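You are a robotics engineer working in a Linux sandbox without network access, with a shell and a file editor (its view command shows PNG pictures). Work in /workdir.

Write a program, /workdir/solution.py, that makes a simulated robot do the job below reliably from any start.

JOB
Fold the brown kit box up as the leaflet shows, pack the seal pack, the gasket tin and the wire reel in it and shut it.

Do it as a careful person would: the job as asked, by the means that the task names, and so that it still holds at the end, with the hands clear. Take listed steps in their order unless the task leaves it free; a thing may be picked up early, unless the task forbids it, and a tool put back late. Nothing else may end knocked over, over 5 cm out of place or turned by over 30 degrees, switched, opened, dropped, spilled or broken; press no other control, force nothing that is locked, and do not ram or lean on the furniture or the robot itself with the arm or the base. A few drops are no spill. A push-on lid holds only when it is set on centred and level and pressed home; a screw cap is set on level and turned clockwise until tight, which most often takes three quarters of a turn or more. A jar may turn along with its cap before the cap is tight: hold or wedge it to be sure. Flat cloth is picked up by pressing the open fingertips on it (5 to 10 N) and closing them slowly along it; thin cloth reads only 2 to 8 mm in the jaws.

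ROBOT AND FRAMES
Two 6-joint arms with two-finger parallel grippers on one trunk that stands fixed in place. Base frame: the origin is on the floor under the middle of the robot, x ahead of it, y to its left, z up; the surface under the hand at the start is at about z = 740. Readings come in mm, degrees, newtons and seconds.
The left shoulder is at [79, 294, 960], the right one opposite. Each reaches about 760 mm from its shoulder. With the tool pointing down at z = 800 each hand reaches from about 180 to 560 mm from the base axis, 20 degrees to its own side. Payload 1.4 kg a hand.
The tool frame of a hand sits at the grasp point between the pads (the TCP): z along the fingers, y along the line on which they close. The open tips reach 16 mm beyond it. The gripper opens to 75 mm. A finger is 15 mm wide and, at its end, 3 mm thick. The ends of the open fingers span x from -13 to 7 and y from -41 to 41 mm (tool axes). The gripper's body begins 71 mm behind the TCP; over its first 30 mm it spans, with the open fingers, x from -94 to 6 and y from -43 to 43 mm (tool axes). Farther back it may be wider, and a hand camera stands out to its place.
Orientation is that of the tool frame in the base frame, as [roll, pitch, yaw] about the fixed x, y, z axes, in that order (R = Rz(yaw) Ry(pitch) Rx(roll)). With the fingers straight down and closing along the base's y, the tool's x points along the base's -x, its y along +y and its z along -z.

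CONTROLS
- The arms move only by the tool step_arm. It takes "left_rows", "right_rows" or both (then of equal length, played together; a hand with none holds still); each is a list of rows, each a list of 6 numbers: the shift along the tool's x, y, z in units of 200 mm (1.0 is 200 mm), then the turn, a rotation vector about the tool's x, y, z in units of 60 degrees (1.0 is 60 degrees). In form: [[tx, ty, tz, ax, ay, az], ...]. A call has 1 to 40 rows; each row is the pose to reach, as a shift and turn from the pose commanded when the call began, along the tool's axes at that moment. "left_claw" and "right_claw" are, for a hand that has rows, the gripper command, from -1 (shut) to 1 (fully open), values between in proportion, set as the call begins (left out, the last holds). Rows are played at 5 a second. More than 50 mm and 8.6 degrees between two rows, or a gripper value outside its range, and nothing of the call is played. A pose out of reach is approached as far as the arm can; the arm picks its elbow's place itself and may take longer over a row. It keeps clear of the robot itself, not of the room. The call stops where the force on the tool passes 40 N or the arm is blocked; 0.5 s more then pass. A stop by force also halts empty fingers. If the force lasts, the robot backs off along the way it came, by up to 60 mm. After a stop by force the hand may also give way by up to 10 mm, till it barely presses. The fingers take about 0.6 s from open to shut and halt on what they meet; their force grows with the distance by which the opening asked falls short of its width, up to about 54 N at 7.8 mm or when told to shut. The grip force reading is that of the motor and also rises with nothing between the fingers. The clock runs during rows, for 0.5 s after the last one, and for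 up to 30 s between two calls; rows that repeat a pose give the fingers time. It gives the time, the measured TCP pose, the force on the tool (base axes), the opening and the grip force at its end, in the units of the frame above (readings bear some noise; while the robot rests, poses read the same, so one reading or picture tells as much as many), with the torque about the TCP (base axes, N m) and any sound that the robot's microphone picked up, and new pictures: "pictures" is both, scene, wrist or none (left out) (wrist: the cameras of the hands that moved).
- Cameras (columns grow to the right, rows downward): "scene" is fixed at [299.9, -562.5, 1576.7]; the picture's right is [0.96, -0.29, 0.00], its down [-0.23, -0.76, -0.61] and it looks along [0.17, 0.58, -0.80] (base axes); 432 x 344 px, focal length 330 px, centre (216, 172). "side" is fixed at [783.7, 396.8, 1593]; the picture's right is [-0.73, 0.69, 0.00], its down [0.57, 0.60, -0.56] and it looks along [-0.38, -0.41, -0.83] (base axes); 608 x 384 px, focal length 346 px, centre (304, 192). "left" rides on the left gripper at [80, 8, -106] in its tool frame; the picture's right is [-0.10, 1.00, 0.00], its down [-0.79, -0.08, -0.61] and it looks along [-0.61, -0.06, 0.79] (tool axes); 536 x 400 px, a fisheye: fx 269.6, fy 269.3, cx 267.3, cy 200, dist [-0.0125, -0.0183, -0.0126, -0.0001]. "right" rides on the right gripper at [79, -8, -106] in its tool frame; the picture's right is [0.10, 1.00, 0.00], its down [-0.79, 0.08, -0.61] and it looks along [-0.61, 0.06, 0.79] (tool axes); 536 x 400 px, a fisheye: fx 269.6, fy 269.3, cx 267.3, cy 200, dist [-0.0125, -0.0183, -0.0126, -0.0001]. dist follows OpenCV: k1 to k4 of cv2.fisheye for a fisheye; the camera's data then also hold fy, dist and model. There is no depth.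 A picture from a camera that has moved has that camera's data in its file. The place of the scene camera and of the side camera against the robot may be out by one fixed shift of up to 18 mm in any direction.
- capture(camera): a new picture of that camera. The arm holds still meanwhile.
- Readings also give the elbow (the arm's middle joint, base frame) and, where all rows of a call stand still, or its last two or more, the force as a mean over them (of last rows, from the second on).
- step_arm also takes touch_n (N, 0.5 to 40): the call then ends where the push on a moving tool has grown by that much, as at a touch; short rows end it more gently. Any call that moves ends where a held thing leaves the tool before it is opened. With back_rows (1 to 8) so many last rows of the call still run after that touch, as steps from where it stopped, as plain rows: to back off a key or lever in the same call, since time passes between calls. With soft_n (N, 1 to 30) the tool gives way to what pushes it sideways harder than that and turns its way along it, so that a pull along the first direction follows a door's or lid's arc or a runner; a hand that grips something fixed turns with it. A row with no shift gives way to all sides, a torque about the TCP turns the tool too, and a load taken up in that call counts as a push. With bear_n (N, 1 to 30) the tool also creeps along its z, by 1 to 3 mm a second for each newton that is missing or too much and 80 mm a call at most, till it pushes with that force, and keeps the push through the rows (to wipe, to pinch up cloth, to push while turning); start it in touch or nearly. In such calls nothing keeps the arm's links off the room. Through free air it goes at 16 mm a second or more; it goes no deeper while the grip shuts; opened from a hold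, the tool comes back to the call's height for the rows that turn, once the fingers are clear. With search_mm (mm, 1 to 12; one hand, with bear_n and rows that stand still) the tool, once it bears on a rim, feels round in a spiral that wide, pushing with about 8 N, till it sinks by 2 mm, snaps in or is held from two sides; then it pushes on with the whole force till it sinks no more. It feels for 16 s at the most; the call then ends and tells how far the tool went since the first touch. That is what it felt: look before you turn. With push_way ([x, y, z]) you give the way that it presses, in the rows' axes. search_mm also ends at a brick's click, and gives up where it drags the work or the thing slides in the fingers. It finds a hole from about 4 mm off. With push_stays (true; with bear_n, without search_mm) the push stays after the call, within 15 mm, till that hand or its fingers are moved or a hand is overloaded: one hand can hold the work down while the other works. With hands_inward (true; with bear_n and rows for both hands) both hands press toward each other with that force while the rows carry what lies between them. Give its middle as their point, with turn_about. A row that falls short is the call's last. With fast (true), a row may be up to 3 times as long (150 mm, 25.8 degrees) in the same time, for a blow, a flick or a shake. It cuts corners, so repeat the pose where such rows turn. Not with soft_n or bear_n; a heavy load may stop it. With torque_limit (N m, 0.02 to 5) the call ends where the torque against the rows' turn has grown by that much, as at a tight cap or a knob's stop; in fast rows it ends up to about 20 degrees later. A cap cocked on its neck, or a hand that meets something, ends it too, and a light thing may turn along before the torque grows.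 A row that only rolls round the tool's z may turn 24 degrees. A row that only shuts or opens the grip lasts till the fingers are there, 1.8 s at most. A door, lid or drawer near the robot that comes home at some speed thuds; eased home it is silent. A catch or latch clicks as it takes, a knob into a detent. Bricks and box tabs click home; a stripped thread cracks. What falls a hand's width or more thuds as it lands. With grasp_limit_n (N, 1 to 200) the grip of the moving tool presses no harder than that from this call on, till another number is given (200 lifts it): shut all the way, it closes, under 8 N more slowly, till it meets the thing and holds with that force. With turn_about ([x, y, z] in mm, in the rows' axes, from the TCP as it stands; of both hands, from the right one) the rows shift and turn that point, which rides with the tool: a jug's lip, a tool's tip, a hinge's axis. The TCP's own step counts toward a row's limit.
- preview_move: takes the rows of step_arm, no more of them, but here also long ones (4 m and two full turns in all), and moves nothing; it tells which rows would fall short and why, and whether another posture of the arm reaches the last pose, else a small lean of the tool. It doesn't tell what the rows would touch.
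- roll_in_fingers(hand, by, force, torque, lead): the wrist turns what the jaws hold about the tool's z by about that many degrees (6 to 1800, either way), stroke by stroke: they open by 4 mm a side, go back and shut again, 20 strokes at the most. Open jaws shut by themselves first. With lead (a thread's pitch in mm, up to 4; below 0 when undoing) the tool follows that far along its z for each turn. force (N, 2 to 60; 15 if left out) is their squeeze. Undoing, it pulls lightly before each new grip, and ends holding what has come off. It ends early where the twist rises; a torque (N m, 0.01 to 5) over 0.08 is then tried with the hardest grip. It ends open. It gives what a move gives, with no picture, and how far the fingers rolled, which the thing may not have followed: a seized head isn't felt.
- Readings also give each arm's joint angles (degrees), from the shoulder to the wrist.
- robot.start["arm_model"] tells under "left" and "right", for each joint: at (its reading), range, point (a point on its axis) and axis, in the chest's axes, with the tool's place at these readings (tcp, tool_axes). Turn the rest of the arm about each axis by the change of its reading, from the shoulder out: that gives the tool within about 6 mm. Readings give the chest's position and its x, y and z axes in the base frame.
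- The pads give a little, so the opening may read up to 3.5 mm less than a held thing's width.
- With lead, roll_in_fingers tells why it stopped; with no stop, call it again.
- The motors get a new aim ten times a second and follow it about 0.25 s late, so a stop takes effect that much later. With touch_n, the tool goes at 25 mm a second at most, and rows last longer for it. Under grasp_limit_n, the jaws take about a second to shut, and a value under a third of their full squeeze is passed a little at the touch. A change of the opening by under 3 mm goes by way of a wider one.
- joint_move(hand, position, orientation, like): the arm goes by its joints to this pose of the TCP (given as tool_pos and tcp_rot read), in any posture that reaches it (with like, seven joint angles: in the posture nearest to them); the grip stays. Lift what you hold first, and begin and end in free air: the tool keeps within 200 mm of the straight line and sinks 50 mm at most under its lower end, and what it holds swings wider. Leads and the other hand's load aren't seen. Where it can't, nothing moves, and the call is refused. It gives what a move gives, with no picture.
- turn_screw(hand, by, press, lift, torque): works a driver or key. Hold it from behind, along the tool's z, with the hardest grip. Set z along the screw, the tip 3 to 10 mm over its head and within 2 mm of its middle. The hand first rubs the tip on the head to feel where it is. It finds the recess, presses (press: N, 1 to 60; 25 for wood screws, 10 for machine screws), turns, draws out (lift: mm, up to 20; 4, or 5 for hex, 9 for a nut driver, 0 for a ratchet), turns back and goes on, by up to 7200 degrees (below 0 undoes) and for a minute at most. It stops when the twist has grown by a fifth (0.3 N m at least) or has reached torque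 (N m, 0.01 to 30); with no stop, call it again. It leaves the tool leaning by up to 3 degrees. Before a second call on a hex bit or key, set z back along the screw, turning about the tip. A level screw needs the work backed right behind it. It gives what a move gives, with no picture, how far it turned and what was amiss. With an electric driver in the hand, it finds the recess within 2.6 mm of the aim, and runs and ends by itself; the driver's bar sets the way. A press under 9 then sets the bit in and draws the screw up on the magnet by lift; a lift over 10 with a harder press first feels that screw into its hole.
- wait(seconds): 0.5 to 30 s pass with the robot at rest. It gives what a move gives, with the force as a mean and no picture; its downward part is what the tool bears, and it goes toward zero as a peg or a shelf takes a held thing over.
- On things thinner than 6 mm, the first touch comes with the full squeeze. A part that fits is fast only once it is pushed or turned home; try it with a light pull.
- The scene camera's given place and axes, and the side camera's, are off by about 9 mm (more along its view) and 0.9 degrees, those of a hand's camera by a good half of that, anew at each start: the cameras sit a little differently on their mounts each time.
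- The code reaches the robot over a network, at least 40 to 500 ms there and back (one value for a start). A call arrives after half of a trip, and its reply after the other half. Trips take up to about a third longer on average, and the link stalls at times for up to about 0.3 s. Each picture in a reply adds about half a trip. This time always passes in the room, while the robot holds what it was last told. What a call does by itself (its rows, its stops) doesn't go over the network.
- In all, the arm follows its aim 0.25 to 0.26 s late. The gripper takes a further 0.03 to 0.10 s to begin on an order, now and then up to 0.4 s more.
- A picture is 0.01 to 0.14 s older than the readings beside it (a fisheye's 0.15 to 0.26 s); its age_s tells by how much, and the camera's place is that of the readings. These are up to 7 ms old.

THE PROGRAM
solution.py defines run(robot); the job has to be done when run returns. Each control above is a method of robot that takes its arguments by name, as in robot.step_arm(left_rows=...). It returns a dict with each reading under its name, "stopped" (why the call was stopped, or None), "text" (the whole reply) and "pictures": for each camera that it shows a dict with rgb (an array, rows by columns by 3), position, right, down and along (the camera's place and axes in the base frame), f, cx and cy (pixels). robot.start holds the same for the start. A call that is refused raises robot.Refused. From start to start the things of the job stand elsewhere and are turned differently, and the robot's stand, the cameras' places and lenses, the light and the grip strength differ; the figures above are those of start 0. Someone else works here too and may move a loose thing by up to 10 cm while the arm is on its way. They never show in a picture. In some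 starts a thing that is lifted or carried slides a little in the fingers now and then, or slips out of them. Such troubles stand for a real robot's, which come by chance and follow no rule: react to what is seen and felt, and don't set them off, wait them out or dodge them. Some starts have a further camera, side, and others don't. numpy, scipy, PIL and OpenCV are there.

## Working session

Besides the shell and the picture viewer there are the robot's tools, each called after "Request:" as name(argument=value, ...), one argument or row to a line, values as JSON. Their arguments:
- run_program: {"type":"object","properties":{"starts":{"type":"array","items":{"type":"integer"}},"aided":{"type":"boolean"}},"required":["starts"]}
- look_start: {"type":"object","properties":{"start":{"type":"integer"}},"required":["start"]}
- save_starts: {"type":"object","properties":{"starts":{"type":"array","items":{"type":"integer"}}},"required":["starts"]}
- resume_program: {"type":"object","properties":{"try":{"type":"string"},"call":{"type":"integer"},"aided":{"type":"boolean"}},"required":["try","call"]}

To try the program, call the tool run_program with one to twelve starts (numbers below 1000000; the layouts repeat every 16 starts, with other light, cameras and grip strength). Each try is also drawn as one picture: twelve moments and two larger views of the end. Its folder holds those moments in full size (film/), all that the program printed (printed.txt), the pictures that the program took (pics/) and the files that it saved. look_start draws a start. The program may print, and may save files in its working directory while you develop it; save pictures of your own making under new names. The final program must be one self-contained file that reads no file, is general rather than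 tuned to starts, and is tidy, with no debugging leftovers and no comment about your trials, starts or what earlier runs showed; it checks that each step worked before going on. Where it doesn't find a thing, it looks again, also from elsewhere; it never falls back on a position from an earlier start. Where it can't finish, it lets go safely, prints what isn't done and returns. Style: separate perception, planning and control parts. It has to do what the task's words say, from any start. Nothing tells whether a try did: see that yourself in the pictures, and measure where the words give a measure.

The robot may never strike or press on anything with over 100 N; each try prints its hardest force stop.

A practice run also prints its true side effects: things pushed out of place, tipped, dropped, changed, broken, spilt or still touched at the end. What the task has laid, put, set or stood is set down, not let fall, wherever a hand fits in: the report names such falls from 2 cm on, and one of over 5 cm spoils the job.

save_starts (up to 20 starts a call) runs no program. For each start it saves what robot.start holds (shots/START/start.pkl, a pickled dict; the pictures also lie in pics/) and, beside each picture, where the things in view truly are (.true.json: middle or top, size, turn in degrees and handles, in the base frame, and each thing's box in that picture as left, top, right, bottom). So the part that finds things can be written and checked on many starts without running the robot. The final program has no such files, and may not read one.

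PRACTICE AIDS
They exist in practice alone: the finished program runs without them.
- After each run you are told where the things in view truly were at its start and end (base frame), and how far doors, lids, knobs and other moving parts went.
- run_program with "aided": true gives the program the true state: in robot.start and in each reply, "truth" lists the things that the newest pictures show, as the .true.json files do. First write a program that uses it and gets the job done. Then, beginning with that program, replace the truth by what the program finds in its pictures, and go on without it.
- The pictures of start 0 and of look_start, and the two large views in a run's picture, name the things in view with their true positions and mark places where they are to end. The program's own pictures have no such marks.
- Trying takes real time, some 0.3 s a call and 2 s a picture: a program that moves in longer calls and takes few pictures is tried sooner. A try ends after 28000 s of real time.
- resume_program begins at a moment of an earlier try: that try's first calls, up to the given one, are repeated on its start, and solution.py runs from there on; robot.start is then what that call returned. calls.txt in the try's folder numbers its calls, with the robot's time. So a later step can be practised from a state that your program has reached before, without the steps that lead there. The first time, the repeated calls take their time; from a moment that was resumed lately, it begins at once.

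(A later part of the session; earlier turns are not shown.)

Request:
run_program(
  starts=[1,4,6,7,8,9,10,15],
  aided=true,
)

```text
start 1: the program ran to its end; ended at 1462 s after 588 calls; force stops 0; side effects: none; picture: runs/061_start1/film.png
truly, at the start (base frame, mm): brown kit box middle [488.0, -76.0, 741.0], turned 176.0 degrees; seal pack middle [503.0, 232.0, 750.0], turned 154.0 degrees; brown kit box inside top [488.0, -78.0, 743.0], turned 176.0 degrees; gasket tin middle [624.0, 199.0, 749.0], turned 80.0 degrees; wire reel middle [545.0, -496.0, 749.0], turned -138.0 degrees; brown kit box right back ear middle [369.0, -174.0, 741.0], turned to 0.0 degrees (shut 90.0, open 0.0); brown kit box right side middle [377.0, -68.0, 741.0], turned to 0.0 degrees (shut 90.0, open 0.0); diaphragm middle [470.0, 525.0, 751.0], turned -90.0 degrees; brown kit box right lid wing middle [372.0, -279.0, 741.0], turned to 0.0 degrees (shut 90.0, open 0.0); ring nut middle [425.0, 620.0, 748.0], turned -90.0 degrees; brown kit box back wall middle [480.0, -182.0, 741.0], turned to -0.0 degrees (shut 90.0, open 0.0); brown kit box right front ear middle [385.0, 39.0, 741.0], turned to -0.0 degrees (shut 90.0, open 0.0); scrap tray middle [530.0, 385.0, 752.0], turned -90.0 degrees; brown kit box lid middle [473.0, -283.0, 741.0], turned to 0.0 degrees (shut 90.0, open 0.0); brown kit box front wall middle [495.0, 30.0, 741.0], turned to -0.0 degrees (shut 90.0, open 0.0); brown kit box wall top middle [497.0, 58.0, 741.0], turned to -0.0 degrees (shut 90.0, open 0.0)
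truly, at the end (base frame, mm): brown kit box middle [401.0, 64.0, 741.0], turned -162.0 degrees; seal pack middle [360.0, 83.0, 753.0], turned -161.0 degrees; brown kit box inside top [401.0, 63.0, 743.0], turned -162.0 degrees; gasket tin middle [428.0, 112.0, 752.0], turned 80.0 degrees; brown kit box lid flap middle [373.0, 148.0, 807.0], turned to -6.4 degrees (shut 90.0, open 0.0); brown kit box wall top middle [376.0, 139.0, 791.0], turned to 82.0 degrees (shut 90.0, open 0.0); brown kit box left front ear middle [431.0, 156.0, 766.0], turned to 89.6 degrees (shut 90.0, open 0.0); brown kit box front wall middle [375.0, 142.0, 766.0], turned to 89.5 degrees (shut 90.0, open 0.0); brown kit box inner wall middle [378.0, 135.0, 767.0], turned to 97.1 degrees (shut 90.0, open 0.0); brown kit box left lid wing middle [479.0, 86.0, 778.0], turned to 90.9 degrees (shut 90.0, open 0.0); brown kit box lid middle [403.0, 57.0, 797.0], turned to 88.3 degrees (shut 90.0, open 0.0); brown kit box left side middle [483.0, 91.0, 766.0], turned to 89.3 degrees (shut 90.0, open 0.0); brown kit box right back ear middle [368.0, -29.0, 766.0], turned to 89.4 degrees (shut 90.0, open 0.0); brown kit box right front ear middle [322.0, 121.0, 766.0], turned to 89.6 degrees (shut 90.0, open 0.0); brown kit box back wall middle [426.0, -15.0, 766.0], turned to 87.0 degrees (shut 90.0, open 0.0); brown kit box right lid wing middle [323.0, 36.0, 778.0], turned to 89.4 degrees (shut 90.0, open 0.0)
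truly, parts that move: brown kit box right back ear turns from 90 (shut) to 0 (open) degrees: 0 at the start, -0.2 to 171.7 on the way, 89.4 at the end; brown kit box right side turns from 90 (shut) to 0 (open) degrees: 0 at the start, 0 to 134.2 on the way, 89.3 at the end; brown kit box right lid wing turns from 90 (shut) to 0 (open) degrees: 0 at the start, 0 to 154.8 on the way, 89.4 at the end; brown kit box back wall turns from 90 (shut) to 0 (open) degrees: -0 at the start, -3.9 to 91 on the way, 87 at the end; brown kit box right front ear turns from 90 (shut) to 0 (open) degrees: -0 at the start, -0.2 to 147 on the way, 89.6 at the end; brown kit box lid turns from 90 (shut) to 0 (open) degrees: 0 at the start, 0 to 126.8 on the way, 88.3 at the end; brown kit box front wall turns from 90 (shut) to 0 (open) degrees: -0 at the start, -3.7 to 94.2 on the way, 89.5 at the end; brown kit box wall top turns from 90 (shut) to 0 (open) degrees: -0 at the start, -0 to 98.5 on the way, 82 at the end
reached 13

start 4: the program ran to its end; ended at 1180 s after 416 calls; force stops 0; side effects: kit tin was dropped, not set down; gasket tin was let fall 6 cm into its place; picture: runs/061_start4/film.png
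truly, at the start (base frame, mm): brown kit box middle [385.0, 93.0, 741.0], turned -169.0 degrees; seal pack middle [265.0, 358.0, 750.0], turned 80.0 degrees; brown kit box inside top [385.0, 91.0, 743.0], turned -169.0 degrees; gasket tin middle [521.0, 286.0, 749.0], turned 124.0 degrees; wire reel middle [289.0, -296.0, 749.0], turned 158.0 degrees; brown kit box right back ear middle [295.0, -31.0, 741.0], turned to 0.0 degrees (shut 90.0, open 0.0); brown kit box right side middle [276.0, 73.0, 741.0], turned to 0.0 degrees (shut 90.0, open 0.0); brown kit box right lid wing middle [325.0, -132.0, 741.0], turned to 0.0 degrees (shut 90.0, open 0.0); brown kit box back wall middle [405.0, -11.0, 741.0], turned to -0.0 degrees (shut 90.0, open 0.0); brown kit box inner wall middle [355.0, 252.0, 741.0], turned to 0.0 degrees (shut 90.0, open 0.0); brown kit box wall top middle [360.0, 225.0, 741.0], turned to -0.0 degrees (shut 90.0, open 0.0); brown kit box front wall middle [365.0, 198.0, 741.0], turned to -0.0 degrees (shut 90.0, open 0.0); brown kit box right front ear middle [256.0, 178.0, 741.0], turned to -0.0 degrees (shut 90.0, open 0.0); brown kit box lid middle [423.0, -111.0, 741.0], turned to 0.0 degrees (shut 90.0, open 0.0); brown kit box left front ear middle [474.0, 219.0, 741.0], turned to -0.0 degrees (shut 90.0, open 0.0); brown kit box left back ear middle [514.0, 10.0, 741.0], turned to 0.0 degrees (shut 90.0, open 0.0)
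truly, at the end (base frame, mm): brown kit box middle [436.0, 39.0, 741.0], turned 179.0 degrees; seal pack middle [402.0, 63.0, 753.0], turned -2.0 degrees; brown kit box inside top [436.0, 37.0, 743.0], turned 179.0 degrees; gasket tin middle [380.0, 359.0, 749.0], turned 31.0 degrees; wire reel middle [280.0, -352.0, 749.0], turned 157.0 degrees; brown kit box lid flap middle [432.0, -229.0, 840.0], turned to 52.2 degrees (shut 90.0, open 0.0); brown kit box right lid wing middle [351.0, -151.0, 801.0], turned to 89.4 degrees (shut 90.0, open 0.0); scrap tray middle [380.0, 485.0, 752.0], turned -90.0 degrees; brown kit box lid middle [433.0, -159.0, 783.0], turned to 22.8 degrees (shut 90.0, open 0.0); brown kit box left lid wing middle [515.0, -154.0, 801.0], turned to 91.8 degrees (shut 90.0, open 0.0); brown kit box right front ear middle [379.0, 118.0, 767.0], turned to 89.6 degrees (shut 90.0, open 0.0); brown kit box wall top middle [437.0, 117.0, 791.0], turned to 81.3 degrees (shut 90.0, open 0.0); brown kit box front wall middle [437.0, 121.0, 766.0], turned to 89.5 degrees (shut 90.0, open 0.0); brown kit box inner wall middle [437.0, 114.0, 767.0], turned to 97.8 degrees (shut 90.0, open 0.0); brown kit box right back ear middle [375.0, -40.0, 767.0], turned to 87.5 degrees (shut 90.0, open 0.0); brown kit box back wall middle [435.0, -67.0, 744.0], turned to 5.8 degrees (shut 90.0, open 0.0)
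truly, parts that move: brown kit box right back ear turns from 90 (shut) to 0 (open) degrees: 0 at the start, -0.9 to 154.2 on the way, 87.5 at the end; brown kit box right side turns from 90 (shut) to 0 (open) degrees: 0 at the start, 0 to 134.4 on the way, 88.8 at the end; brown kit box right lid wing turns from 90 (shut) to 0 (open) degrees: 0 at the start, 0 to 151 on the way, 89.4 at the end; brown kit box back wall turns from 90 (shut) to 0 (open) degrees: -0 at the start, -1.6 to 65.4 on the way, 5.8 at the end; brown kit box inner wall turns from 90 (shut) to 0 (open) degrees: 0 at the start, 0 to 110.6 on the way, 97.8 at the end; brown kit box wall top turns from 90 (shut) to 0 (open) degrees: -0 at the start, -0 to 96.4 on the way, 81.3 at the end; brown kit box front wall turns from 90 (shut) to 0 (open) degrees: -0 at the start, -0.1 to 93.4 on the way, 89.5 at the end; brown kit box right front ear turns from 90 (shut) to 0 (open) degrees: -0 at the start, -0.5 to 143.6 on the way, 89.6 at the end
reached 11

start 6: the program ran to its end; ended at 1310 s after 533 calls; force stops 1, the hardest at 40 N; side effects: none; picture: runs/061_start6/film.png
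truly, at the start (base frame, mm): brown kit box middle [422.0, -48.0, 741.0], turned -167.0 degrees; seal pack middle [295.0, 268.0, 750.0], turned -109.0 degrees; brown kit box inside top [423.0, -50.0, 743.0], turned -167.0 degrees; gasket tin middle [499.0, 295.0, 749.0], turned 12.0 degrees; wire reel middle [388.0, -380.0, 749.0], turned 29.0 degrees; brown kit box right back ear middle [339.0, -177.0, 741.0], turned to 0.0 degrees (shut 90.0, open 0.0); brown kit box inner wall middle [385.0, 109.0, 741.0], turned to 0.0 degrees (shut 90.0, open 0.0); brown kit box wall top middle [391.0, 82.0, 741.0], turned to -0.0 degrees (shut 90.0, open 0.0); brown kit box right lid wing middle [373.0, -276.0, 741.0], turned to 0.0 degrees (shut 90.0, open 0.0); brown kit box back wall middle [447.0, -151.0, 741.0], turned to -0.0 degrees (shut 90.0, open 0.0); brown kit box right side middle [314.0, -74.0, 741.0], turned to 0.0 degrees (shut 90.0, open 0.0); brown kit box front wall middle [398.0, 55.0, 741.0], turned to -0.0 degrees (shut 90.0, open 0.0); brown kit box lid middle [471.0, -250.0, 741.0], turned to 0.0 degrees (shut 90.0, open 0.0); brown kit box right front ear middle [289.0, 31.0, 741.0], turned to -0.0 degrees (shut 90.0, open 0.0); brown kit box left front ear middle [505.0, 82.0, 741.0], turned to -0.0 degrees (shut 90.0, open 0.0); brown kit box left back ear middle [555.0, -125.0, 741.0], turned to 0.0 degrees (shut 90.0, open 0.0)
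truly, at the end (base frame, mm): brown kit box middle [513.0, 102.0, 741.0], turned 164.0 degrees; seal pack middle [467.0, 131.0, 753.0], turned 160.0 degrees; brown kit box inside top [513.0, 100.0, 743.0], turned 164.0 degrees; gasket tin middle [524.0, 128.0, 752.0], turned -134.0 degrees; wire reel middle [499.0, 74.0, 752.0], turned 74.0 degrees; brown kit box lid flap middle [451.0, -121.0, 858.0], turned to 102.0 degrees (shut 90.0, open 0.0); brown kit box right side middle [431.0, 125.0, 766.0], turned to 91.5 degrees (shut 90.0, open 0.0); brown kit box wall top middle [534.0, 177.0, 791.0], turned to 79.9 degrees (shut 90.0, open 0.0); brown kit box right front ear middle [480.0, 193.0, 765.0], turned to 89.6 degrees (shut 90.0, open 0.0); brown kit box right back ear middle [435.0, 41.0, 765.0], turned to 86.9 degrees (shut 90.0, open 0.0); brown kit box inner wall middle [533.0, 174.0, 768.0], turned to 99.1 degrees (shut 90.0, open 0.0); brown kit box front wall middle [535.0, 181.0, 766.0], turned to 89.5 degrees (shut 90.0, open 0.0); brown kit box right lid wing middle [383.0, -48.0, 813.0], turned to 81.9 degrees (shut 90.0, open 0.0); brown kit box lid middle [462.0, -80.0, 796.0], turned to 34.4 degrees (shut 90.0, open 0.0); brown kit box left front ear middle [590.0, 162.0, 767.0], turned to 89.6 degrees (shut 90.0, open 0.0); brown kit box left back ear middle [549.0, 9.0, 767.0], turned to 86.3 degrees (shut 90.0, open 0.0)
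truly, parts that move: brown kit box right back ear turns from 90 (shut) to 0 (open) degrees: 0 at the start, -0.7 to 153.6 on the way, 86.9 at the end; brown kit box inner wall turns from 90 (shut) to 0 (open) degrees: 0 at the start, 0 to 110.5 on the way, 99.1 at the end; brown kit box wall top turns from 90 (shut) to 0 (open) degrees: -0 at the start, -0 to 97.6 on the way, 79.9 at the end; brown kit box right lid wing turns from 90 (shut) to 0 (open) degrees: 0 at the start, 0 to 152.3 on the way, 81.9 at the end; brown kit box back wall turns from 90 (shut) to 0 (open) degrees: -0 at the start, -0.5 to 31.1 on the way, 6 at the end; brown kit box right side turns from 90 (shut) to 0 (open) degrees: 0 at the start, 0 to 130.9 on the way, 91.5 at the end; brown kit box front wall turns from 90 (shut) to 0 (open) degrees: -0 at the start, -2 to 94.2 on the way, 89.5 at the end; brown kit box lid turns from 90 (shut) to 0 (open) degrees: 0 at the start, 0 to 92.3 on the way, 34.4 at the end
reached 12

start 7: the program ran to its end; ended at 1314 s after 477 calls; force stops 0; side effects: none; picture: runs/061_start7/film.png
truly, at the start (base frame, mm): brown kit box middle [448.0, 60.0, 741.0], turned -160.0 degrees; seal pack middle [352.0, 328.0, 750.0], turned 34.0 degrees; brown kit box inside top [448.0, 58.0, 743.0], turned -160.0 degrees; gasket tin middle [470.0, 310.0, 749.0], turned -148.0 degrees; wire reel middle [490.0, -326.0, 749.0], turned 119.0 degrees; brown kit box inner wall middle [392.0, 211.0, 741.0], turned to 0.0 degrees (shut 90.0, open 0.0); brown kit box wall top middle [401.0, 185.0, 741.0], turned to -0.0 degrees (shut 90.0, open 0.0); brown kit box right front ear middle [306.0, 122.0, 741.0], turned to -0.0 degrees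 (shut 90.0, open 0.0); brown kit box front wall middle [411.0, 159.0, 741.0], turned to -0.0 degrees (shut 90.0, open 0.0); brown kit box right side middle [344.0, 21.0, 741.0], turned to 0.0 degrees (shut 90.0, open 0.0); brown kit box right back ear middle [380.0, -78.0, 741.0], turned to 0.0 degrees (shut 90.0, open 0.0); brown kit box left front ear middle [515.0, 199.0, 741.0], turned to -0.0 degrees (shut 90.0, open 0.0); brown kit box right lid wing middle [426.0, -173.0, 741.0], turned to 0.0 degrees (shut 90.0, open 0.0); brown kit box back wall middle [485.0, -40.0, 741.0], turned to -0.0 degrees (shut 90.0, open 0.0); scrap tray middle [430.0, 485.0, 752.0], turned -90.0 degrees; brown kit box left side middle [552.0, 98.0, 741.0], turned to 0.0 degrees (shut 90.0, open 0.0)
truly, at the end (base frame, mm): brown kit box middle [437.0, 52.0, 741.0], turned -179.0 degrees; brown kit box inside top [437.0, 50.0, 743.0], turned -179.0 degrees; gasket tin middle [475.0, 84.0, 752.0], turned -28.0 degrees; wire reel middle [448.0, 16.0, 752.0], turned -163.0 degrees; brown kit box wall top middle [435.0, 130.0, 791.0], turned to 81.3 degrees (shut 90.0, open 0.0); brown kit box front wall middle [435.0, 134.0, 766.0], turned to 89.5 degrees (shut 90.0, open 0.0); brown kit box inner wall middle [435.0, 127.0, 767.0], turned to 97.8 degrees (shut 90.0, open 0.0); brown kit box left front ear middle [493.0, 131.0, 766.0], turned to 89.6 degrees (shut 90.0, open 0.0); brown kit box lid flap middle [435.0, 122.0, 765.0], turned to 85.5 degrees (shut 90.0, open 0.0); brown kit box lid middle [437.0, 45.0, 788.0], turned to 94.2 degrees (shut 90.0, open 0.0); brown kit box left lid wing middle [519.0, 49.0, 769.0], turned to 89.9 degrees (shut 90.0, open 0.0); brown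 kit box left side middle [524.0, 54.0, 766.0], turned to 89.7 degrees (shut 90.0, open 0.0); brown kit box right back ear middle [379.0, -27.0, 766.0], turned to 90.6 degrees (shut 90.0, open 0.0); brown kit box back wall middle [439.0, -31.0, 766.0], turned to 87.7 degrees (shut 90.0, open 0.0); brown kit box right lid wing middle [355.0, 46.0, 769.0], turned to 91.4 degrees (shut 90.0, open 0.0); brown kit box right side middle [350.0, 50.0, 766.0], turned to 89.7 degrees (shut 90.0, open 0.0)
truly, parts that move: brown kit box inner wall turns from 90 (shut) to 0 (open) degrees: 0 at the start, 0 to 108.7 on the way, 97.8 at the end; brown kit box wall top turns from 90 (shut) to 0 (open) degrees: -0 at the start, -0 to 96.9 on the way, 81.3 at the end; brown kit box right front ear turns from 90 (shut) to 0 (open) degrees: -0 at the start, -0 to 146.9 on the way, 89.6 at the end; brown kit box front wall turns from 90 (shut) to 0 (open) degrees: -0 at the start, -0.1 to 98.9 on the way, 89.5 at the end; brown kit box right side turns from 90 (shut) to 0 (open) degrees: 0 at the start, 0 to 132.9 on the way, 89.7 at the end; brown kit box right back ear turns from 90 (shut) to 0 (open) degrees: 0 at the start, 0 to 155.9 on the way, 90.6 at the end; brown kit box left front ear turns from 90 (shut) to 0 (open) degrees: -0 at the start, -1.1 to 147.4 on the way, 89.6 at the end; brown kit box right lid wing turns from 90 (shut) to 0 (open) degrees: 0 at the start, 0 to 154.7 on the way, 91.4 at the end
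reached 13

start 8: the program ran to its end; ended at 1351 s after 540 calls; force stops 0; side effects: none; picture: runs/061_start8/film.png
truly, at the start (base frame, mm): brown kit box middle [412.0, -82.0, 741.0], turned -174.0 degrees; seal pack middle [423.0, 163.0, 750.0], turned 98.0 degrees; brown kit box inside top [412.0, -84.0, 743.0], turned -174.0 degrees; gasket tin middle [561.0, 121.0, 749.0], turned 148.0 degrees; wire reel middle [429.0, -482.0, 749.0], turned -59.0 degrees; brown kit box inner wall middle [394.0, 78.0, 741.0], turned to 0.0 degrees (shut 90.0, open 0.0); brown kit box right front ear middle [290.0, 12.0, 741.0], turned to -0.0 degrees (shut 90.0, open 0.0); brown kit box wall top middle [397.0, 51.0, 741.0], turned to -0.0 degrees (shut 90.0, open 0.0); brown kit box front wall middle [400.0, 23.0, 741.0], turned to -0.0 degrees (shut 90.0, open 0.0); brown kit box right back ear middle [313.0, -200.0, 741.0], turned to 0.0 degrees (shut 90.0, open 0.0); brown kit box right lid wing middle [335.0, -303.0, 741.0], turned to 0.0 degrees (shut 90.0, open 0.0); brown kit box back wall middle [424.0, -188.0, 741.0], turned to -0.0 degrees (shut 90.0, open 0.0); brown kit box right side middle [302.0, -95.0, 741.0], turned to 0.0 degrees (shut 90.0, open 0.0); brown kit box lid middle [435.0, -288.0, 741.0], turned to 0.0 degrees (shut 90.0, open 0.0); brown kit box left front ear middle [511.0, 37.0, 741.0], turned to -0.0 degrees (shut 90.0, open 0.0); brown kit box lid flap middle [445.0, -384.0, 741.0], turned to 0.0 degrees (shut 90.0, open 0.0)
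truly, at the end (base frame, mm): brown kit box middle [450.0, 1.0, 741.0], turned -176.0 degrees; seal pack middle [417.0, 24.0, 753.0], turned -173.0 degrees; brown kit box inside top [450.0, 0.0, 743.0], turned -176.0 degrees; gasket tin middle [487.0, 33.0, 752.0], turned 152.0 degrees; wire reel middle [469.0, -46.0, 752.0], turned -34.0 degrees; brown kit box wall top middle [444.0, 80.0, 791.0], turned to 81.0 degrees (shut 90.0, open 0.0); brown kit box left front ear middle [502.0, 84.0, 766.0], turned to 89.6 degrees (shut 90.0, open 0.0); brown kit box front wall middle [444.0, 83.0, 766.0], turned to 89.5 degrees (shut 90.0, open 0.0); brown kit box inner wall middle [445.0, 76.0, 767.0], turned to 98.2 degrees (shut 90.0, open 0.0); brown kit box lid flap middle [445.0, 71.0, 764.0], turned to 84.8 degrees (shut 90.0, open 0.0); brown kit box lid middle [451.0, -6.0, 787.0], turned to 94.8 degrees (shut 90.0, open 0.0); brown kit box right front ear middle [387.0, 75.0, 766.0], turned to 89.6 degrees (shut 90.0, open 0.0); brown kit box left side middle [537.0, 8.0, 766.0], turned to 89.6 degrees (shut 90.0, open 0.0); brown kit box left lid wing middle [532.0, 3.0, 768.0], turned to 91.6 degrees (shut 90.0, open 0.0); brown kit box right back ear middle [397.0, -81.0, 766.0], turned to 89.9 degrees (shut 90.0, open 0.0); brown kit box back wall middle [456.0, -81.0, 766.0], turned to 87.6 degrees (shut 90.0, open 0.0)
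truly, parts that move: brown kit box inner wall turns from 90 (shut) to 0 (open) degrees: 0 at the start, 0 to 109.5 on the way, 98.2 at the end; brown kit box right front ear turns from 90 (shut) to 0 (open) degrees: -0 at the start, -1 to 147.6 on the way, 89.6 at the end; brown kit box wall top turns from 90 (shut) to 0 (open) degrees: -0 at the start, -0 to 98.2 on the way, 81 at the end; brown kit box front wall turns from 90 (shut) to 0 (open) degrees: -0 at the start, -0.8 to 94.1 on the way, 89.5 at the end; brown kit box right back ear turns from 90 (shut) to 0 (open) degrees: 0 at the start, -1 to 153.2 on the way, 89.9 at the end; brown kit box right lid wing turns from 90 (shut) to 0 (open) degrees: 0 at the start, 0 to 153.6 on the way, 90.5 at the end; brown kit box back wall turns from 90 (shut) to 0 (open) degrees: -0 at the start, -2.7 to 90.6 on the way, 87.6 at the end; brown kit box right side turns from 90 (shut) to 0 (open) degrees: 0 at the start, 0 to 134.7 on the way, 88.8 at the end
reached 13

start 9: the program ran to its end; ended at 1193 s after 505 calls; force stops 0; side effects: none; picture: runs/061_start9/film.png
truly, at the start (base frame, mm): brown kit box middle [459.0, 9.0, 741.0], turned 172.0 degrees; seal pack middle [366.0, 333.0, 750.0], turned 47.0 degrees; brown kit box inside top [459.0, 8.0, 743.0], turned 172.0 degrees; gasket tin middle [537.0, 332.0, 749.0], turned -178.0 degrees; wire reel middle [438.0, -338.0, 749.0], turned -62.0 degrees; brown kit box right front ear middle [365.0, 131.0, 741.0], turned to -0.0 degrees (shut 90.0, open 0.0); brown kit box right back ear middle [334.0, -80.0, 741.0], turned to 0.0 degrees (shut 90.0, open 0.0); brown kit box right side middle [349.0, 25.0, 741.0], turned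 to 0.0 degrees (shut 90.0, open 0.0); brown kit box right lid wing middle [329.0, -185.0, 741.0], turned to 0.0 degrees (shut 90.0, open 0.0); brown kit box wall top middle [479.0, 142.0, 741.0], turned to -0.0 degrees (shut 90.0, open 0.0); brown kit box front wall middle [475.0, 114.0, 741.0], turned to -0.0 degrees (shut 90.0, open 0.0); brown kit box inner wall middle [483.0, 169.0, 741.0], turned to 0.0 degrees (shut 90.0, open 0.0); brown kit box back wall middle [444.0, -96.0, 741.0], turned to -0.0 degrees (shut 90.0, open 0.0); brown kit box lid middle [430.0, -196.0, 741.0], turned to 0.0 degrees (shut 90.0, open 0.0); brown kit box lid flap middle [416.0, -291.0, 741.0], turned to 0.0 degrees (shut 90.0, open 0.0); brown kit box left front ear middle [585.0, 100.0, 741.0], turned to -0.0 degrees (shut 90.0, open 0.0)
truly, at the end (base frame, mm): brown kit box middle [437.0, -1.0, 741.0], turned 175.0 degrees; seal pack middle [406.0, 22.0, 753.0], turned -5.0 degrees; brown kit box inside top [437.0, -3.0, 743.0], turned 175.0 degrees; gasket tin middle [476.0, 16.0, 752.0], turned -43.0 degrees; wire reel middle [445.0, -53.0, 752.0], turned -7.0 degrees; brown kit box wall top middle [444.0, 77.0, 791.0], turned to 80.1 degrees (shut 90.0, open 0.0); brown kit box front wall middle [445.0, 80.0, 766.0], turned to 89.5 degrees (shut 90.0, open 0.0); brown kit box inner wall middle [444.0, 73.0, 768.0], turned to 98.9 degrees (shut 90.0, open 0.0); brown kit box left front ear middle [502.0, 72.0, 766.0], turned to 89.6 degrees (shut 90.0, open 0.0); brown kit box lid flap middle [444.0, 69.0, 764.0], turned to 84.9 degrees (shut 90.0, open 0.0); brown kit box right front ear middle [387.0, 82.0, 766.0], turned to 89.6 degrees (shut 90.0, open 0.0); brown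 kit box lid middle [437.0, -8.0, 787.0], turned to 94.8 degrees (shut 90.0, open 0.0); brown kit box left lid wing middle [518.0, -13.0, 768.0], turned to 92.0 degrees (shut 90.0, open 0.0); brown kit box left side middle [524.0, -9.0, 766.0], turned to 89.7 degrees (shut 90.0, open 0.0); brown kit box back wall middle [430.0, -84.0, 766.0], turned to 87.6 degrees (shut 90.0, open 0.0); brown kit box right back ear middle [372.0, -74.0, 766.0], turned to 89.8 degrees (shut 90.0, open 0.0)
truly, parts that move: brown kit box right front ear turns from 90 (shut) to 0 (open) degrees: -0 at the start, -0.8 to 145.3 on the way, 89.6 at the end; brown kit box right back ear turns from 90 (shut) to 0 (open) degrees: 0 at the start, -0.8 to 154.2 on the way, 89.8 at the end; brown kit box right side turns from 90 (shut) to 0 (open) degrees: 0 at the start, 0 to 134.6 on the way, 88.7 at the end; brown kit box right lid wing turns from 90 (shut) to 0 (open) degrees: 0 at the start, 0 to 148.1 on the way, 87.9 at the end; brown kit box wall top turns from 90 (shut) to 0 (open) degrees: -0 at the start, -0 to 98.5 on the way, 80.1 at the end; brown kit box front wall turns from 90 (shut) to 0 (open) degrees: -0 at the start, -0.4 to 94.7 on the way, 89.5 at the end; brown kit box inner wall turns from 90 (shut) to 0 (open) degrees: 0 at the start, 0 to 108.7 on the way, 98.9 at the end; brown kit box back wall turns from 90 (shut) to 0 (open) degrees: -0 at the start, -1.6 to 90.5 on the way, 87.6 at the end
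reached 13

start 10: the program ran to its end; ended at 1041 s after 447 calls; force stops 0; side effects: none; picture: runs/061_start10/film.png
truly, at the start (base frame, mm): brown kit box middle [475.0, 85.0, 741.0], turned -162.0 degrees; seal pack middle [419.0, 399.0, 750.0], turned 20.0 degrees; brown kit box inside top [476.0, 83.0, 743.0], turned -162.0 degrees; gasket tin middle [545.0, 319.0, 749.0], turned 176.0 degrees; wire reel middle [525.0, -344.0, 749.0], turned -146.0 degrees; brown kit box right front ear middle [336.0, 153.0, 741.0], turned to -0.0 degrees (shut 90.0, open 0.0); brown kit box inner wall middle [426.0, 238.0, 741.0], turned to 0.0 degrees (shut 90.0, open 0.0); brown kit box wall top middle [434.0, 212.0, 741.0], turned to -0.0 degrees (shut 90.0, open 0.0); brown kit box front wall middle [443.0, 186.0, 741.0], turned to -0.0 degrees (shut 90.0, open 0.0); brown kit box right side middle [369.0, 51.0, 741.0], turned to 0.0 degrees (shut 90.0, open 0.0); brown kit box right back ear middle [402.0, -50.0, 741.0], turned to 0.0 degrees (shut 90.0, open 0.0); brown kit box left front ear middle [548.0, 221.0, 741.0], turned to -0.0 degrees (shut 90.0, open 0.0); brown kit box right lid wing middle [443.0, -147.0, 741.0], turned to 0.0 degrees (shut 90.0, open 0.0); brown kit box left side middle [581.0, 119.0, 741.0], turned to 0.0 degrees (shut 90.0, open 0.0); brown kit box back wall middle [508.0, -17.0, 741.0], turned to -0.0 degrees (shut 90.0, open 0.0); brown kit box lid middle [538.0, -113.0, 741.0], turned to 0.0 degrees (shut 90.0, open 0.0)
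truly, at the end (base frame, mm): brown kit box middle [437.0, 55.0, 741.0], turned 177.0 degrees; seal pack middle [405.0, 82.0, 753.0], turned -3.0 degrees; brown kit box inside top [437.0, 53.0, 743.0], turned 177.0 degrees; gasket tin middle [477.0, 83.0, 752.0], turned 14.0 degrees; wire reel middle [444.0, 18.0, 752.0], turned 42.0 degrees; brown kit box wall top middle [441.0, 133.0, 791.0], turned to 80.8 degrees (shut 90.0, open 0.0); brown kit box front wall middle [441.0, 136.0, 766.0], turned to 89.5 degrees (shut 90.0, open 0.0); brown kit box inner wall middle [441.0, 129.0, 767.0], turned to 98.2 degrees (shut 90.0, open 0.0); brown kit box left front ear middle [498.0, 130.0, 766.0], turned to 89.6 degrees (shut 90.0, open 0.0); brown kit box lid flap middle [440.0, 125.0, 764.0], turned to 85.0 degrees (shut 90.0, open 0.0); brown kit box right front ear middle [383.0, 136.0, 766.0], turned to 89.6 degrees (shut 90.0, open 0.0); brown kit box lid middle [436.0, 48.0, 787.0], turned to 94.7 degrees (shut 90.0, open 0.0); brown kit box left lid wing middle [518.0, 46.0, 768.0], turned to 90.8 degrees (shut 90.0, open 0.0); brown kit box left side middle [523.0, 50.0, 766.0], turned to 89.7 degrees (shut 90.0, open 0.0); brown kit box back wall middle [432.0, -28.0, 766.0], turned to 87.6 degrees (shut 90.0, open 0.0); brown kit box right lid wing middle [354.0, 54.0, 768.0], turned to 87.9 degrees (shut 90.0, open 0.0)
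truly, parts that move: brown kit box right front ear turns from 90 (shut) to 0 (open) degrees: -0 at the start, -0.7 to 147.5 on the way, 89.6 at the end; brown kit box inner wall turns from 90 (shut) to 0 (open) degrees: 0 at the start, 0 to 108.2 on the way, 98.2 at the end; brown kit box wall top turns from 90 (shut) to 0 (open) degrees: -0 at the start, -0 to 98.3 on the way, 80.8 at the end; brown kit box front wall turns from 90 (shut) to 0 (open) degrees: -0 at the start, -1 to 93.7 on the way, 89.5 at the end; brown kit box right side turns from 90 (shut) to 0 (open) degrees: 0 at the start, -0.1 to 134.5 on the way, 89.7 at the end; brown kit box right back ear turns from 90 (shut) to 0 (open) degrees: 0 at the start, -0.6 to 155.3 on the way, 90 at the end; brown kit box left front ear turns from 90 (shut) to 0 (open) degrees: -0 at the start, -0.8 to 147 on the way, 89.6 at the end; brown kit box right lid wing turns from 90 (shut) to 0 (open) degrees: 0 at the start, 0 to 141 on the way, 87.9 at the end
reached 13

start 15: the program ran to its end; ended at 1491 s after 521 calls; force stops 1, the hardest at 40 N; side effects: none; picture: runs/061_start15/film.png
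truly, at the start (base frame, mm): brown kit box middle [343.0, 107.0, 741.0], turned 165.0 degrees; seal pack middle [313.0, 372.0, 750.0], turned 19.0 degrees; brown kit box inside top [343.0, 106.0, 743.0], turned 165.0 degrees; gasket tin middle [515.0, 379.0, 749.0], turned -76.0 degrees; wire reel middle [254.0, -435.0, 749.0], turned -21.0 degrees; brown kit box back wall middle [316.0, 4.0, 741.0], turned to -0.0 degrees (shut 90.0, open 0.0); brown kit box right front ear middle [263.0, 240.0, 741.0], turned to -0.0 degrees (shut 90.0, open 0.0); brown kit box wall top middle [378.0, 237.0, 741.0], turned to -0.0 degrees (shut 90.0, open 0.0); brown kit box front wall middle [370.0, 210.0, 741.0], turned to -0.0 degrees (shut 90.0, open 0.0); brown kit box right back ear middle [209.0, 33.0, 741.0], turned to 0.0 degrees (shut 90.0, open 0.0); brown kit box inner wall middle [385.0, 263.0, 741.0], turned to -0.0 degrees (shut 90.0, open 0.0); brown kit box lid middle [290.0, -93.0, 741.0], turned to 0.0 degrees (shut 90.0, open 0.0); brown kit box right lid wing middle [192.0, -70.0, 741.0], turned to 0.0 degrees (shut 90.0, open 0.0); brown kit box right side middle [236.0, 136.0, 741.0], turned to 0.0 degrees (shut 90.0, open 0.0); brown kit box left back ear middle [423.0, -23.0, 741.0], turned to 0.0 degrees (shut 90.0, open 0.0); brown kit box left lid wing middle [387.0, -122.0, 741.0], turned to 0.0 degrees (shut 90.0, open 0.0)
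truly, at the end (base frame, mm): brown kit box middle [341.0, 157.0, 741.0], turned -171.0 degrees; seal pack middle [305.0, 174.0, 753.0], turned 10.0 degrees; brown kit box inside top [341.0, 155.0, 743.0], turned -171.0 degrees; gasket tin middle [374.0, 186.0, 752.0], turned -107.0 degrees; wire reel middle [357.0, 123.0, 752.0], turned -32.0 degrees; brown kit box left front ear middle [386.0, 243.0, 766.0], turned to 89.6 degrees (shut 90.0, open 0.0); brown kit box wall top middle [329.0, 234.0, 791.0], turned to 79.9 degrees (shut 90.0, open 0.0); brown kit box left side middle [427.0, 170.0, 766.0], turned to 89.8 degrees (shut 90.0, open 0.0); brown kit box left lid wing middle [422.0, 164.0, 768.0], turned to 92.2 degrees (shut 90.0, open 0.0); brown kit box inner wall middle [330.0, 230.0, 768.0], turned to 99.1 degrees (shut 90.0, open 0.0); brown kit box front wall middle [329.0, 237.0, 766.0], turned to 89.5 degrees (shut 90.0, open 0.0); brown kit box lid flap middle [331.0, 226.0, 764.0], turned to 85.0 degrees (shut 90.0, open 0.0); brown kit box lid middle [342.0, 150.0, 787.0], turned to 94.7 degrees (shut 90.0, open 0.0); brown kit box back wall middle [354.0, 75.0, 766.0], turned to 87.6 degrees (shut 90.0, open 0.0); brown kit box right back ear middle [295.0, 70.0, 766.0], turned to 89.4 degrees (shut 90.0, open 0.0); brown kit box left back ear middle [411.0, 88.0, 766.0], turned to 89.4 degrees (shut 90.0, open 0.0)
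truly, parts that move: brown kit box back wall turns from 90 (shut) to 0 (open) degrees: -0 at the start, -2 to 90.6 on the way, 87.6 at the end; brown kit box right front ear turns from 90 (shut) to 0 (open) degrees: -0 at the start, -0.7 to 147.6 on the way, 89.6 at the end; brown kit box wall top turns from 90 (shut) to 0 (open) degrees: -0 at the start, -0 to 98.3 on the way, 79.9 at the end; brown kit box front wall turns from 90 (shut) to 0 (open) degrees: -0 at the start, -1.8 to 93.7 on the way, 89.5 at the end; brown kit box right back ear turns from 90 (shut) to 0 (open) degrees: 0 at the start, -0.7 to 153.5 on the way, 89.4 at the end; brown kit box inner wall turns from 90 (shut) to 0 (open) degrees: -0 at the start, -0 to 108.8 on the way, 99.1 at the end; brown kit box lid turns from 90 (shut) to 0 (open) degrees: 0 at the start, -0.2 to 94.7 on the way, 94.7 at the end; brown kit box right lid wing turns from 90 (shut) to 0 (open) degrees: 0 at the start, 0 to 155.4 on the way, 91.6 at the end
reached 13
```

```bash
cd /workdir && ls runs | tail -20 && wc -l src/*.py && cat dev/e.py && cat dev/rig.py
```

```text
057_start12
057_start2
057_start3
057_start5
058_start0
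059_start12
060_start0
060_start11
060_start12
060_start2
060_start3
060_start5
061_start1
061_start10
061_start15
061_start4
061_start6
061_start7
061_start8
061_start9
   211 src/10_geometry.py
   132 src/20_box.py
   168 src/30_camera.py
   202 src/33_fit.py
    44 src/36_calibrate.py
   152 src/38_items.py
   132 src/40_plan.py
    55 src/50_views.py
   167 src/52_folds.py
    90 src/55_handling.py
   146 src/60_arms.py
    57 src/65_eyes.py
    76 src/67_scene.py
   290 src/70_folder.py
    68 src/75_packer.py
   146 src/80_job.py
  2136 total
def run(robot):
    traced('lock_front',['front wall','wall top','inner wall','near front ear','near side'],times=2)
    traced('shut',['back wall','lid','flap','near wing','far wing'],times=2)
    y=[t for t in robot.start['truth'] if t['name']=='brown kit box'][0]['centre']
    if int(y[0]+y[1])%3==0:
        P=Folder.press_tabs; n=[0]
        def skip(s):
            n[0]+=1
            if n[0]>1: P(s)
            else: say('SKIP press')
        Folder.press_tabs=skip
    dev_run(robot)


import pickle, time, base64, io, sys, zlib
np.set_printoptions(precision=1, suppress=True, linewidth=170)
TN={'right side':'near side','left side':'far side','right front ear':'near front ear','left front ear':'far front ear','right back ear':'near back ear','left back ear':'far back ear','front wall':'front wall','wall top':'wall top','inner wall':'inner wall','back wall':'back wall','lid':'lid','lid flap':'flap','right lid wing':'near wing','left lid wing':'far wing'}
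AB=dict(zip(TN.values(),'nS fS nFE fFE nBE fBE FW WT IW BW LID FL nW fW'.split()))
def say(*a,**k):
    if DEV[0]:
        with open('dev.txt','a') as f: print(*a,file=f,**k)
    else: print(*a,**k)
DEV=[False]
class _P(pickle.Pickler):
    def persistent_id(s,o):
        if isinstance(o,Proxy): return 'ROBOT'
        return o.__name__ if isinstance(o,(type,type(vec))) and globals().get(o.__name__) is o and o.__module__==Pose.__module__ else None
class _U(pickle.Unpickler):
    def persistent_load(s,p): return s.robot if p=='ROBOT' else globals()[p]
def dumps(o): b=io.BytesIO(); _P(b).dump(o); return b.getvalue()
def loads(b,robot=None): u=_U(io.BytesIO(b)); u.robot=robot; return u.load()
Item.__module__=Shot.__module__=Sighting.__module__=Pose.__module__
class Proxy:
    """counts calls, keeps truth, prints odd reply lines"""
    def __init__(s,robot,calls=0): s.robot=robot; s.start=robot.start; s.Refused=robot.Refused; s.calls=calls; s.truth={}; s.clock=0; s.note(robot.start)
    def note(s,rep):
        s.clock=rep.get('clock',s.clock)
        for t in rep.get('truth') or []: s.truth[t['name']]=dict(t,call=s.calls)
    def __getattr__(s,control):
        def call(**kw):
            rep=getattr(s.robot,control)(**kw); s.calls+=1; s.note(rep)
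            if control!='capture':
                extra=[l[:110] for l in rep['text'].split('\n') if not l.startswith(('left_','right_','chest','clock','left joints','right joints','stops so far','hardest press'))]
                if extra: say('  #',s.calls,extra)
            return rep
        return call
    def box(s,since=0):
        b=s.truth.get('brown kit box')
        if not b: return {}
        v=dict(x=b['centre'][0],y=b['centre'][1],yaw=b['yaw']%360-180)
        v.update({n:s.truth['brown kit box '+k]['now'] for k,n in TN.items() if s.truth.get('brown kit box '+k,{'call':-1})['call']>=since})
        return v
LOG=[]
_shoot=Eyes.shoot
def shoot(s,hand):
    shot=_shoot(s,hand); r=s.arms.robot
    LOG.append(dict(call=r.calls,shot=shot,truth=dict(r.truth),box=r.box(),pose=s.arms.kinematics[hand].camera_pose(shot.posture),white=s.white[hand],tint=s.card_tint[hand],tool=s.arms.tool(hand))); return shot
Eyes.shoot=shoot
_cal=calibrate
def calibrate(k,g):
    r=_cal(k,g); say('calib',[len(x) for x in g],'misfit %.2f'%r[2]); return r
def dump(): open('log.pkl','wb').write(dumps(LOG))
def xyy(b): return vec(b['x'],b['y'],b['yaw'])

INS=[]; FITS=[]
_ins=Scene.inspect; _fit=Fit.__init__
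def fit_init(s,*a,**k): _fit(s,*a,**k); FITS.append(s)
Fit.__init__=fit_init
def inspect(s,expected=None,done=None):
    r=s.arms.robot; n=len(LOG); before=s.box; c=r.calls; FITS.clear()
    try: _ins(s,expected,done)
    finally:
        T=r.box(c); q=[f.quality for f in FITS if f.box is s.box]
        INS.append(dict(shots=list(range(n,len(LOG))),before=before,expected=expected or {},fixed=s.fixed,box=s.box,truth=r.box()))
        show=[k for k in Box.NAMES[3:] if k in (expected or {}) or k in T and abs(T[k]-s.box[k])>3.5]
        say(f'[{r.calls}] t{r.clock:.0f} n{len(LOG)-n} q%.2f'%(q[0] if q else -max(f.quality for f in FITS)),'at %.0f,%.0f,%.1f'%tuple(xyy(s.box)),
            'err %.1f,%.1f,%.1f'%tuple(xyy(s.box)-xyy(r.box())) if T else '',' '.join(f"{AB[k]}={s.box[k]:.0f}/{T.get(k,np.nan):.0f}" for k in show))
Scene.inspect=inspect
_loc=Scene.locate
def locate(s,item):
    n=len(LOG); c=_loc(s,item); t=s.arms.robot.truth.get(item.name)
    say(f'[{s.arms.robot.calls}] n{len(LOG)-n}',item.name,s.places[item].p[:2],'true',t and vec(*t['centre'])); return c
Scene.locate=locate
_mi=Mishap.__init__
def mi(s,*a):
    _mi(s,*a); f=sys._getframe(1); ch=[]
    while f and len(ch)<4: ch.append(f'{f.f_code.co_name}:{f.f_lineno}'); f=f.f_back
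    say('  MISHAP',a,ch)
Mishap.__init__=mi
def dump(): open('log.pkl','wb').write(dumps(LOG)); open('ins.pkl','wb').write(dumps(INS))
def dev_run(robot,last=99,hook=None):
    import traceback
    DEV[0]=True; r=Proxy(robot); k=0; t0=time.time()
    if 'STATE' in globals():
        job,k,r.calls,r.truth=loads(STATE,r)
        for o,d in DEFAULTS(job):
            for n,v in d.items(): vars(o).setdefault(n,v)
    else: job=Job(r)
    try:
        JOB[:]=job,k
        if hook: hook(job)
        for k,(name,step) in list(enumerate(job.steps()))[k:last+1]:
            JOB[:]=job,k; save(f'state_{k}'); say(f'== {k} {name} call {r.calls} real {time.time()-t0:.0f}'); step()
        else: k+=1; JOB[:]=job,k; save(f'state_{k}')
    except Exception as e:
        say(traceback.format_exc()[-900:] if not isinstance(e,Failed) else ('FAILED',e))
    say(f'== end {k} call {r.calls} clock {r.clock:.0f} real {time.time()-t0:.0f}'); print('reached',k); dump()
_anchor=Arms.anchor
def anchor(s,h):
    g=s.read(h).gap(s.commanded[h]); _anchor(s,h); say('  anchor',h,vec(*g),vec(*s.read(h).gap(s.commanded[h])),h in s.adrift)
Arms.anchor=anchor
_travel=Arms.travel
def travel(s,goals,*a,**k):
    _travel(s,goals,*a,**k)
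    for h in goals:
        g=s.read(h).gap(s.commanded[h])
        if g[0]>8 or g[1]>4: say('  GAP',s.robot.calls,h,vec(*g))
Arms.travel=travel
TR=[]
def trace(job,names,cam='scene',split=False):
    A=job.arms; r=A.robot; orig=A.follow; first=[]
    def snap(tag):
        c=r.calls; pic=r.capture(camera=cam)['pictures'][cam]['rgb']; T=r.box(c+1); TR.append(pic); B=job.scene.box.pose.inverse()
        if not first: first.append(xyy(r.box()))
        say(f'  T{len(TR)-1} [{c}] {tag}',' '.join(f"{AB[n]}{T[n]:.0f}" for n in names if n in T),'d',xyy(r.box())-first[0],'z%.0f'%(r.truth['brown kit box']['centre'][2]-741),
            *([JOB[0].folder.on_lid()[1:].round()] if "lid" in names else []),*[f"{h[0].upper()} {B(A.tool(h)(TIP)).round()} w{A.opening(h):.0f} F{np.round(A.readings[h+'_contact_force'])}" for h in HANDS if B(A.tool(h)(TIP))[2]<160])
        open('trace.pkl','wb').write(dumps(TR))
    def follow(paths,openings=None,step=30,hold=0,**o):
        n=max(len(p) for p in paths.values()); tag=sys._getframe(1).f_code.co_name
        if tag in ('travel','withdraw','pin','unpin'): return orig(paths,openings,step,hold,**o)
        for k in range(n if split and n else 1):
            try: orig({h:p[k:k+1] for h,p in paths.items()} if split else paths,openings,step,hold if not split or k>=n-1 else 0,**o)
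            finally: snap(tag)
    A.follow=follow
_ins2=Scene.inspect
def inspect2(s,*a,**k):
    _ins2(s,*a,**k)
    if JOB: save(f'at_{s.arms.robot.calls}')
def save(name):
    A=JOB[0].arms; r=A.robot; f=vars(A).pop('follow',None); open(name+'.pkl','wb').write(dumps((*JOB,r.calls,r.truth)))
    if f: A.follow=f
Scene.inspect=inspect2; JOB=[]
def DEFAULTS(job): return []
def traced(method,names,cam='scene',split=False,times=1):
    f=getattr(Folder,method); n=[0]
    def g(s,*a):
        n[0]+=1
        if n[0]<=times: trace(JOB[0],names,cam,split)
        try: return f(s,*a)
        finally: vars(s.arms).pop('follow',None)
    setattr(Folder,method,g)
```

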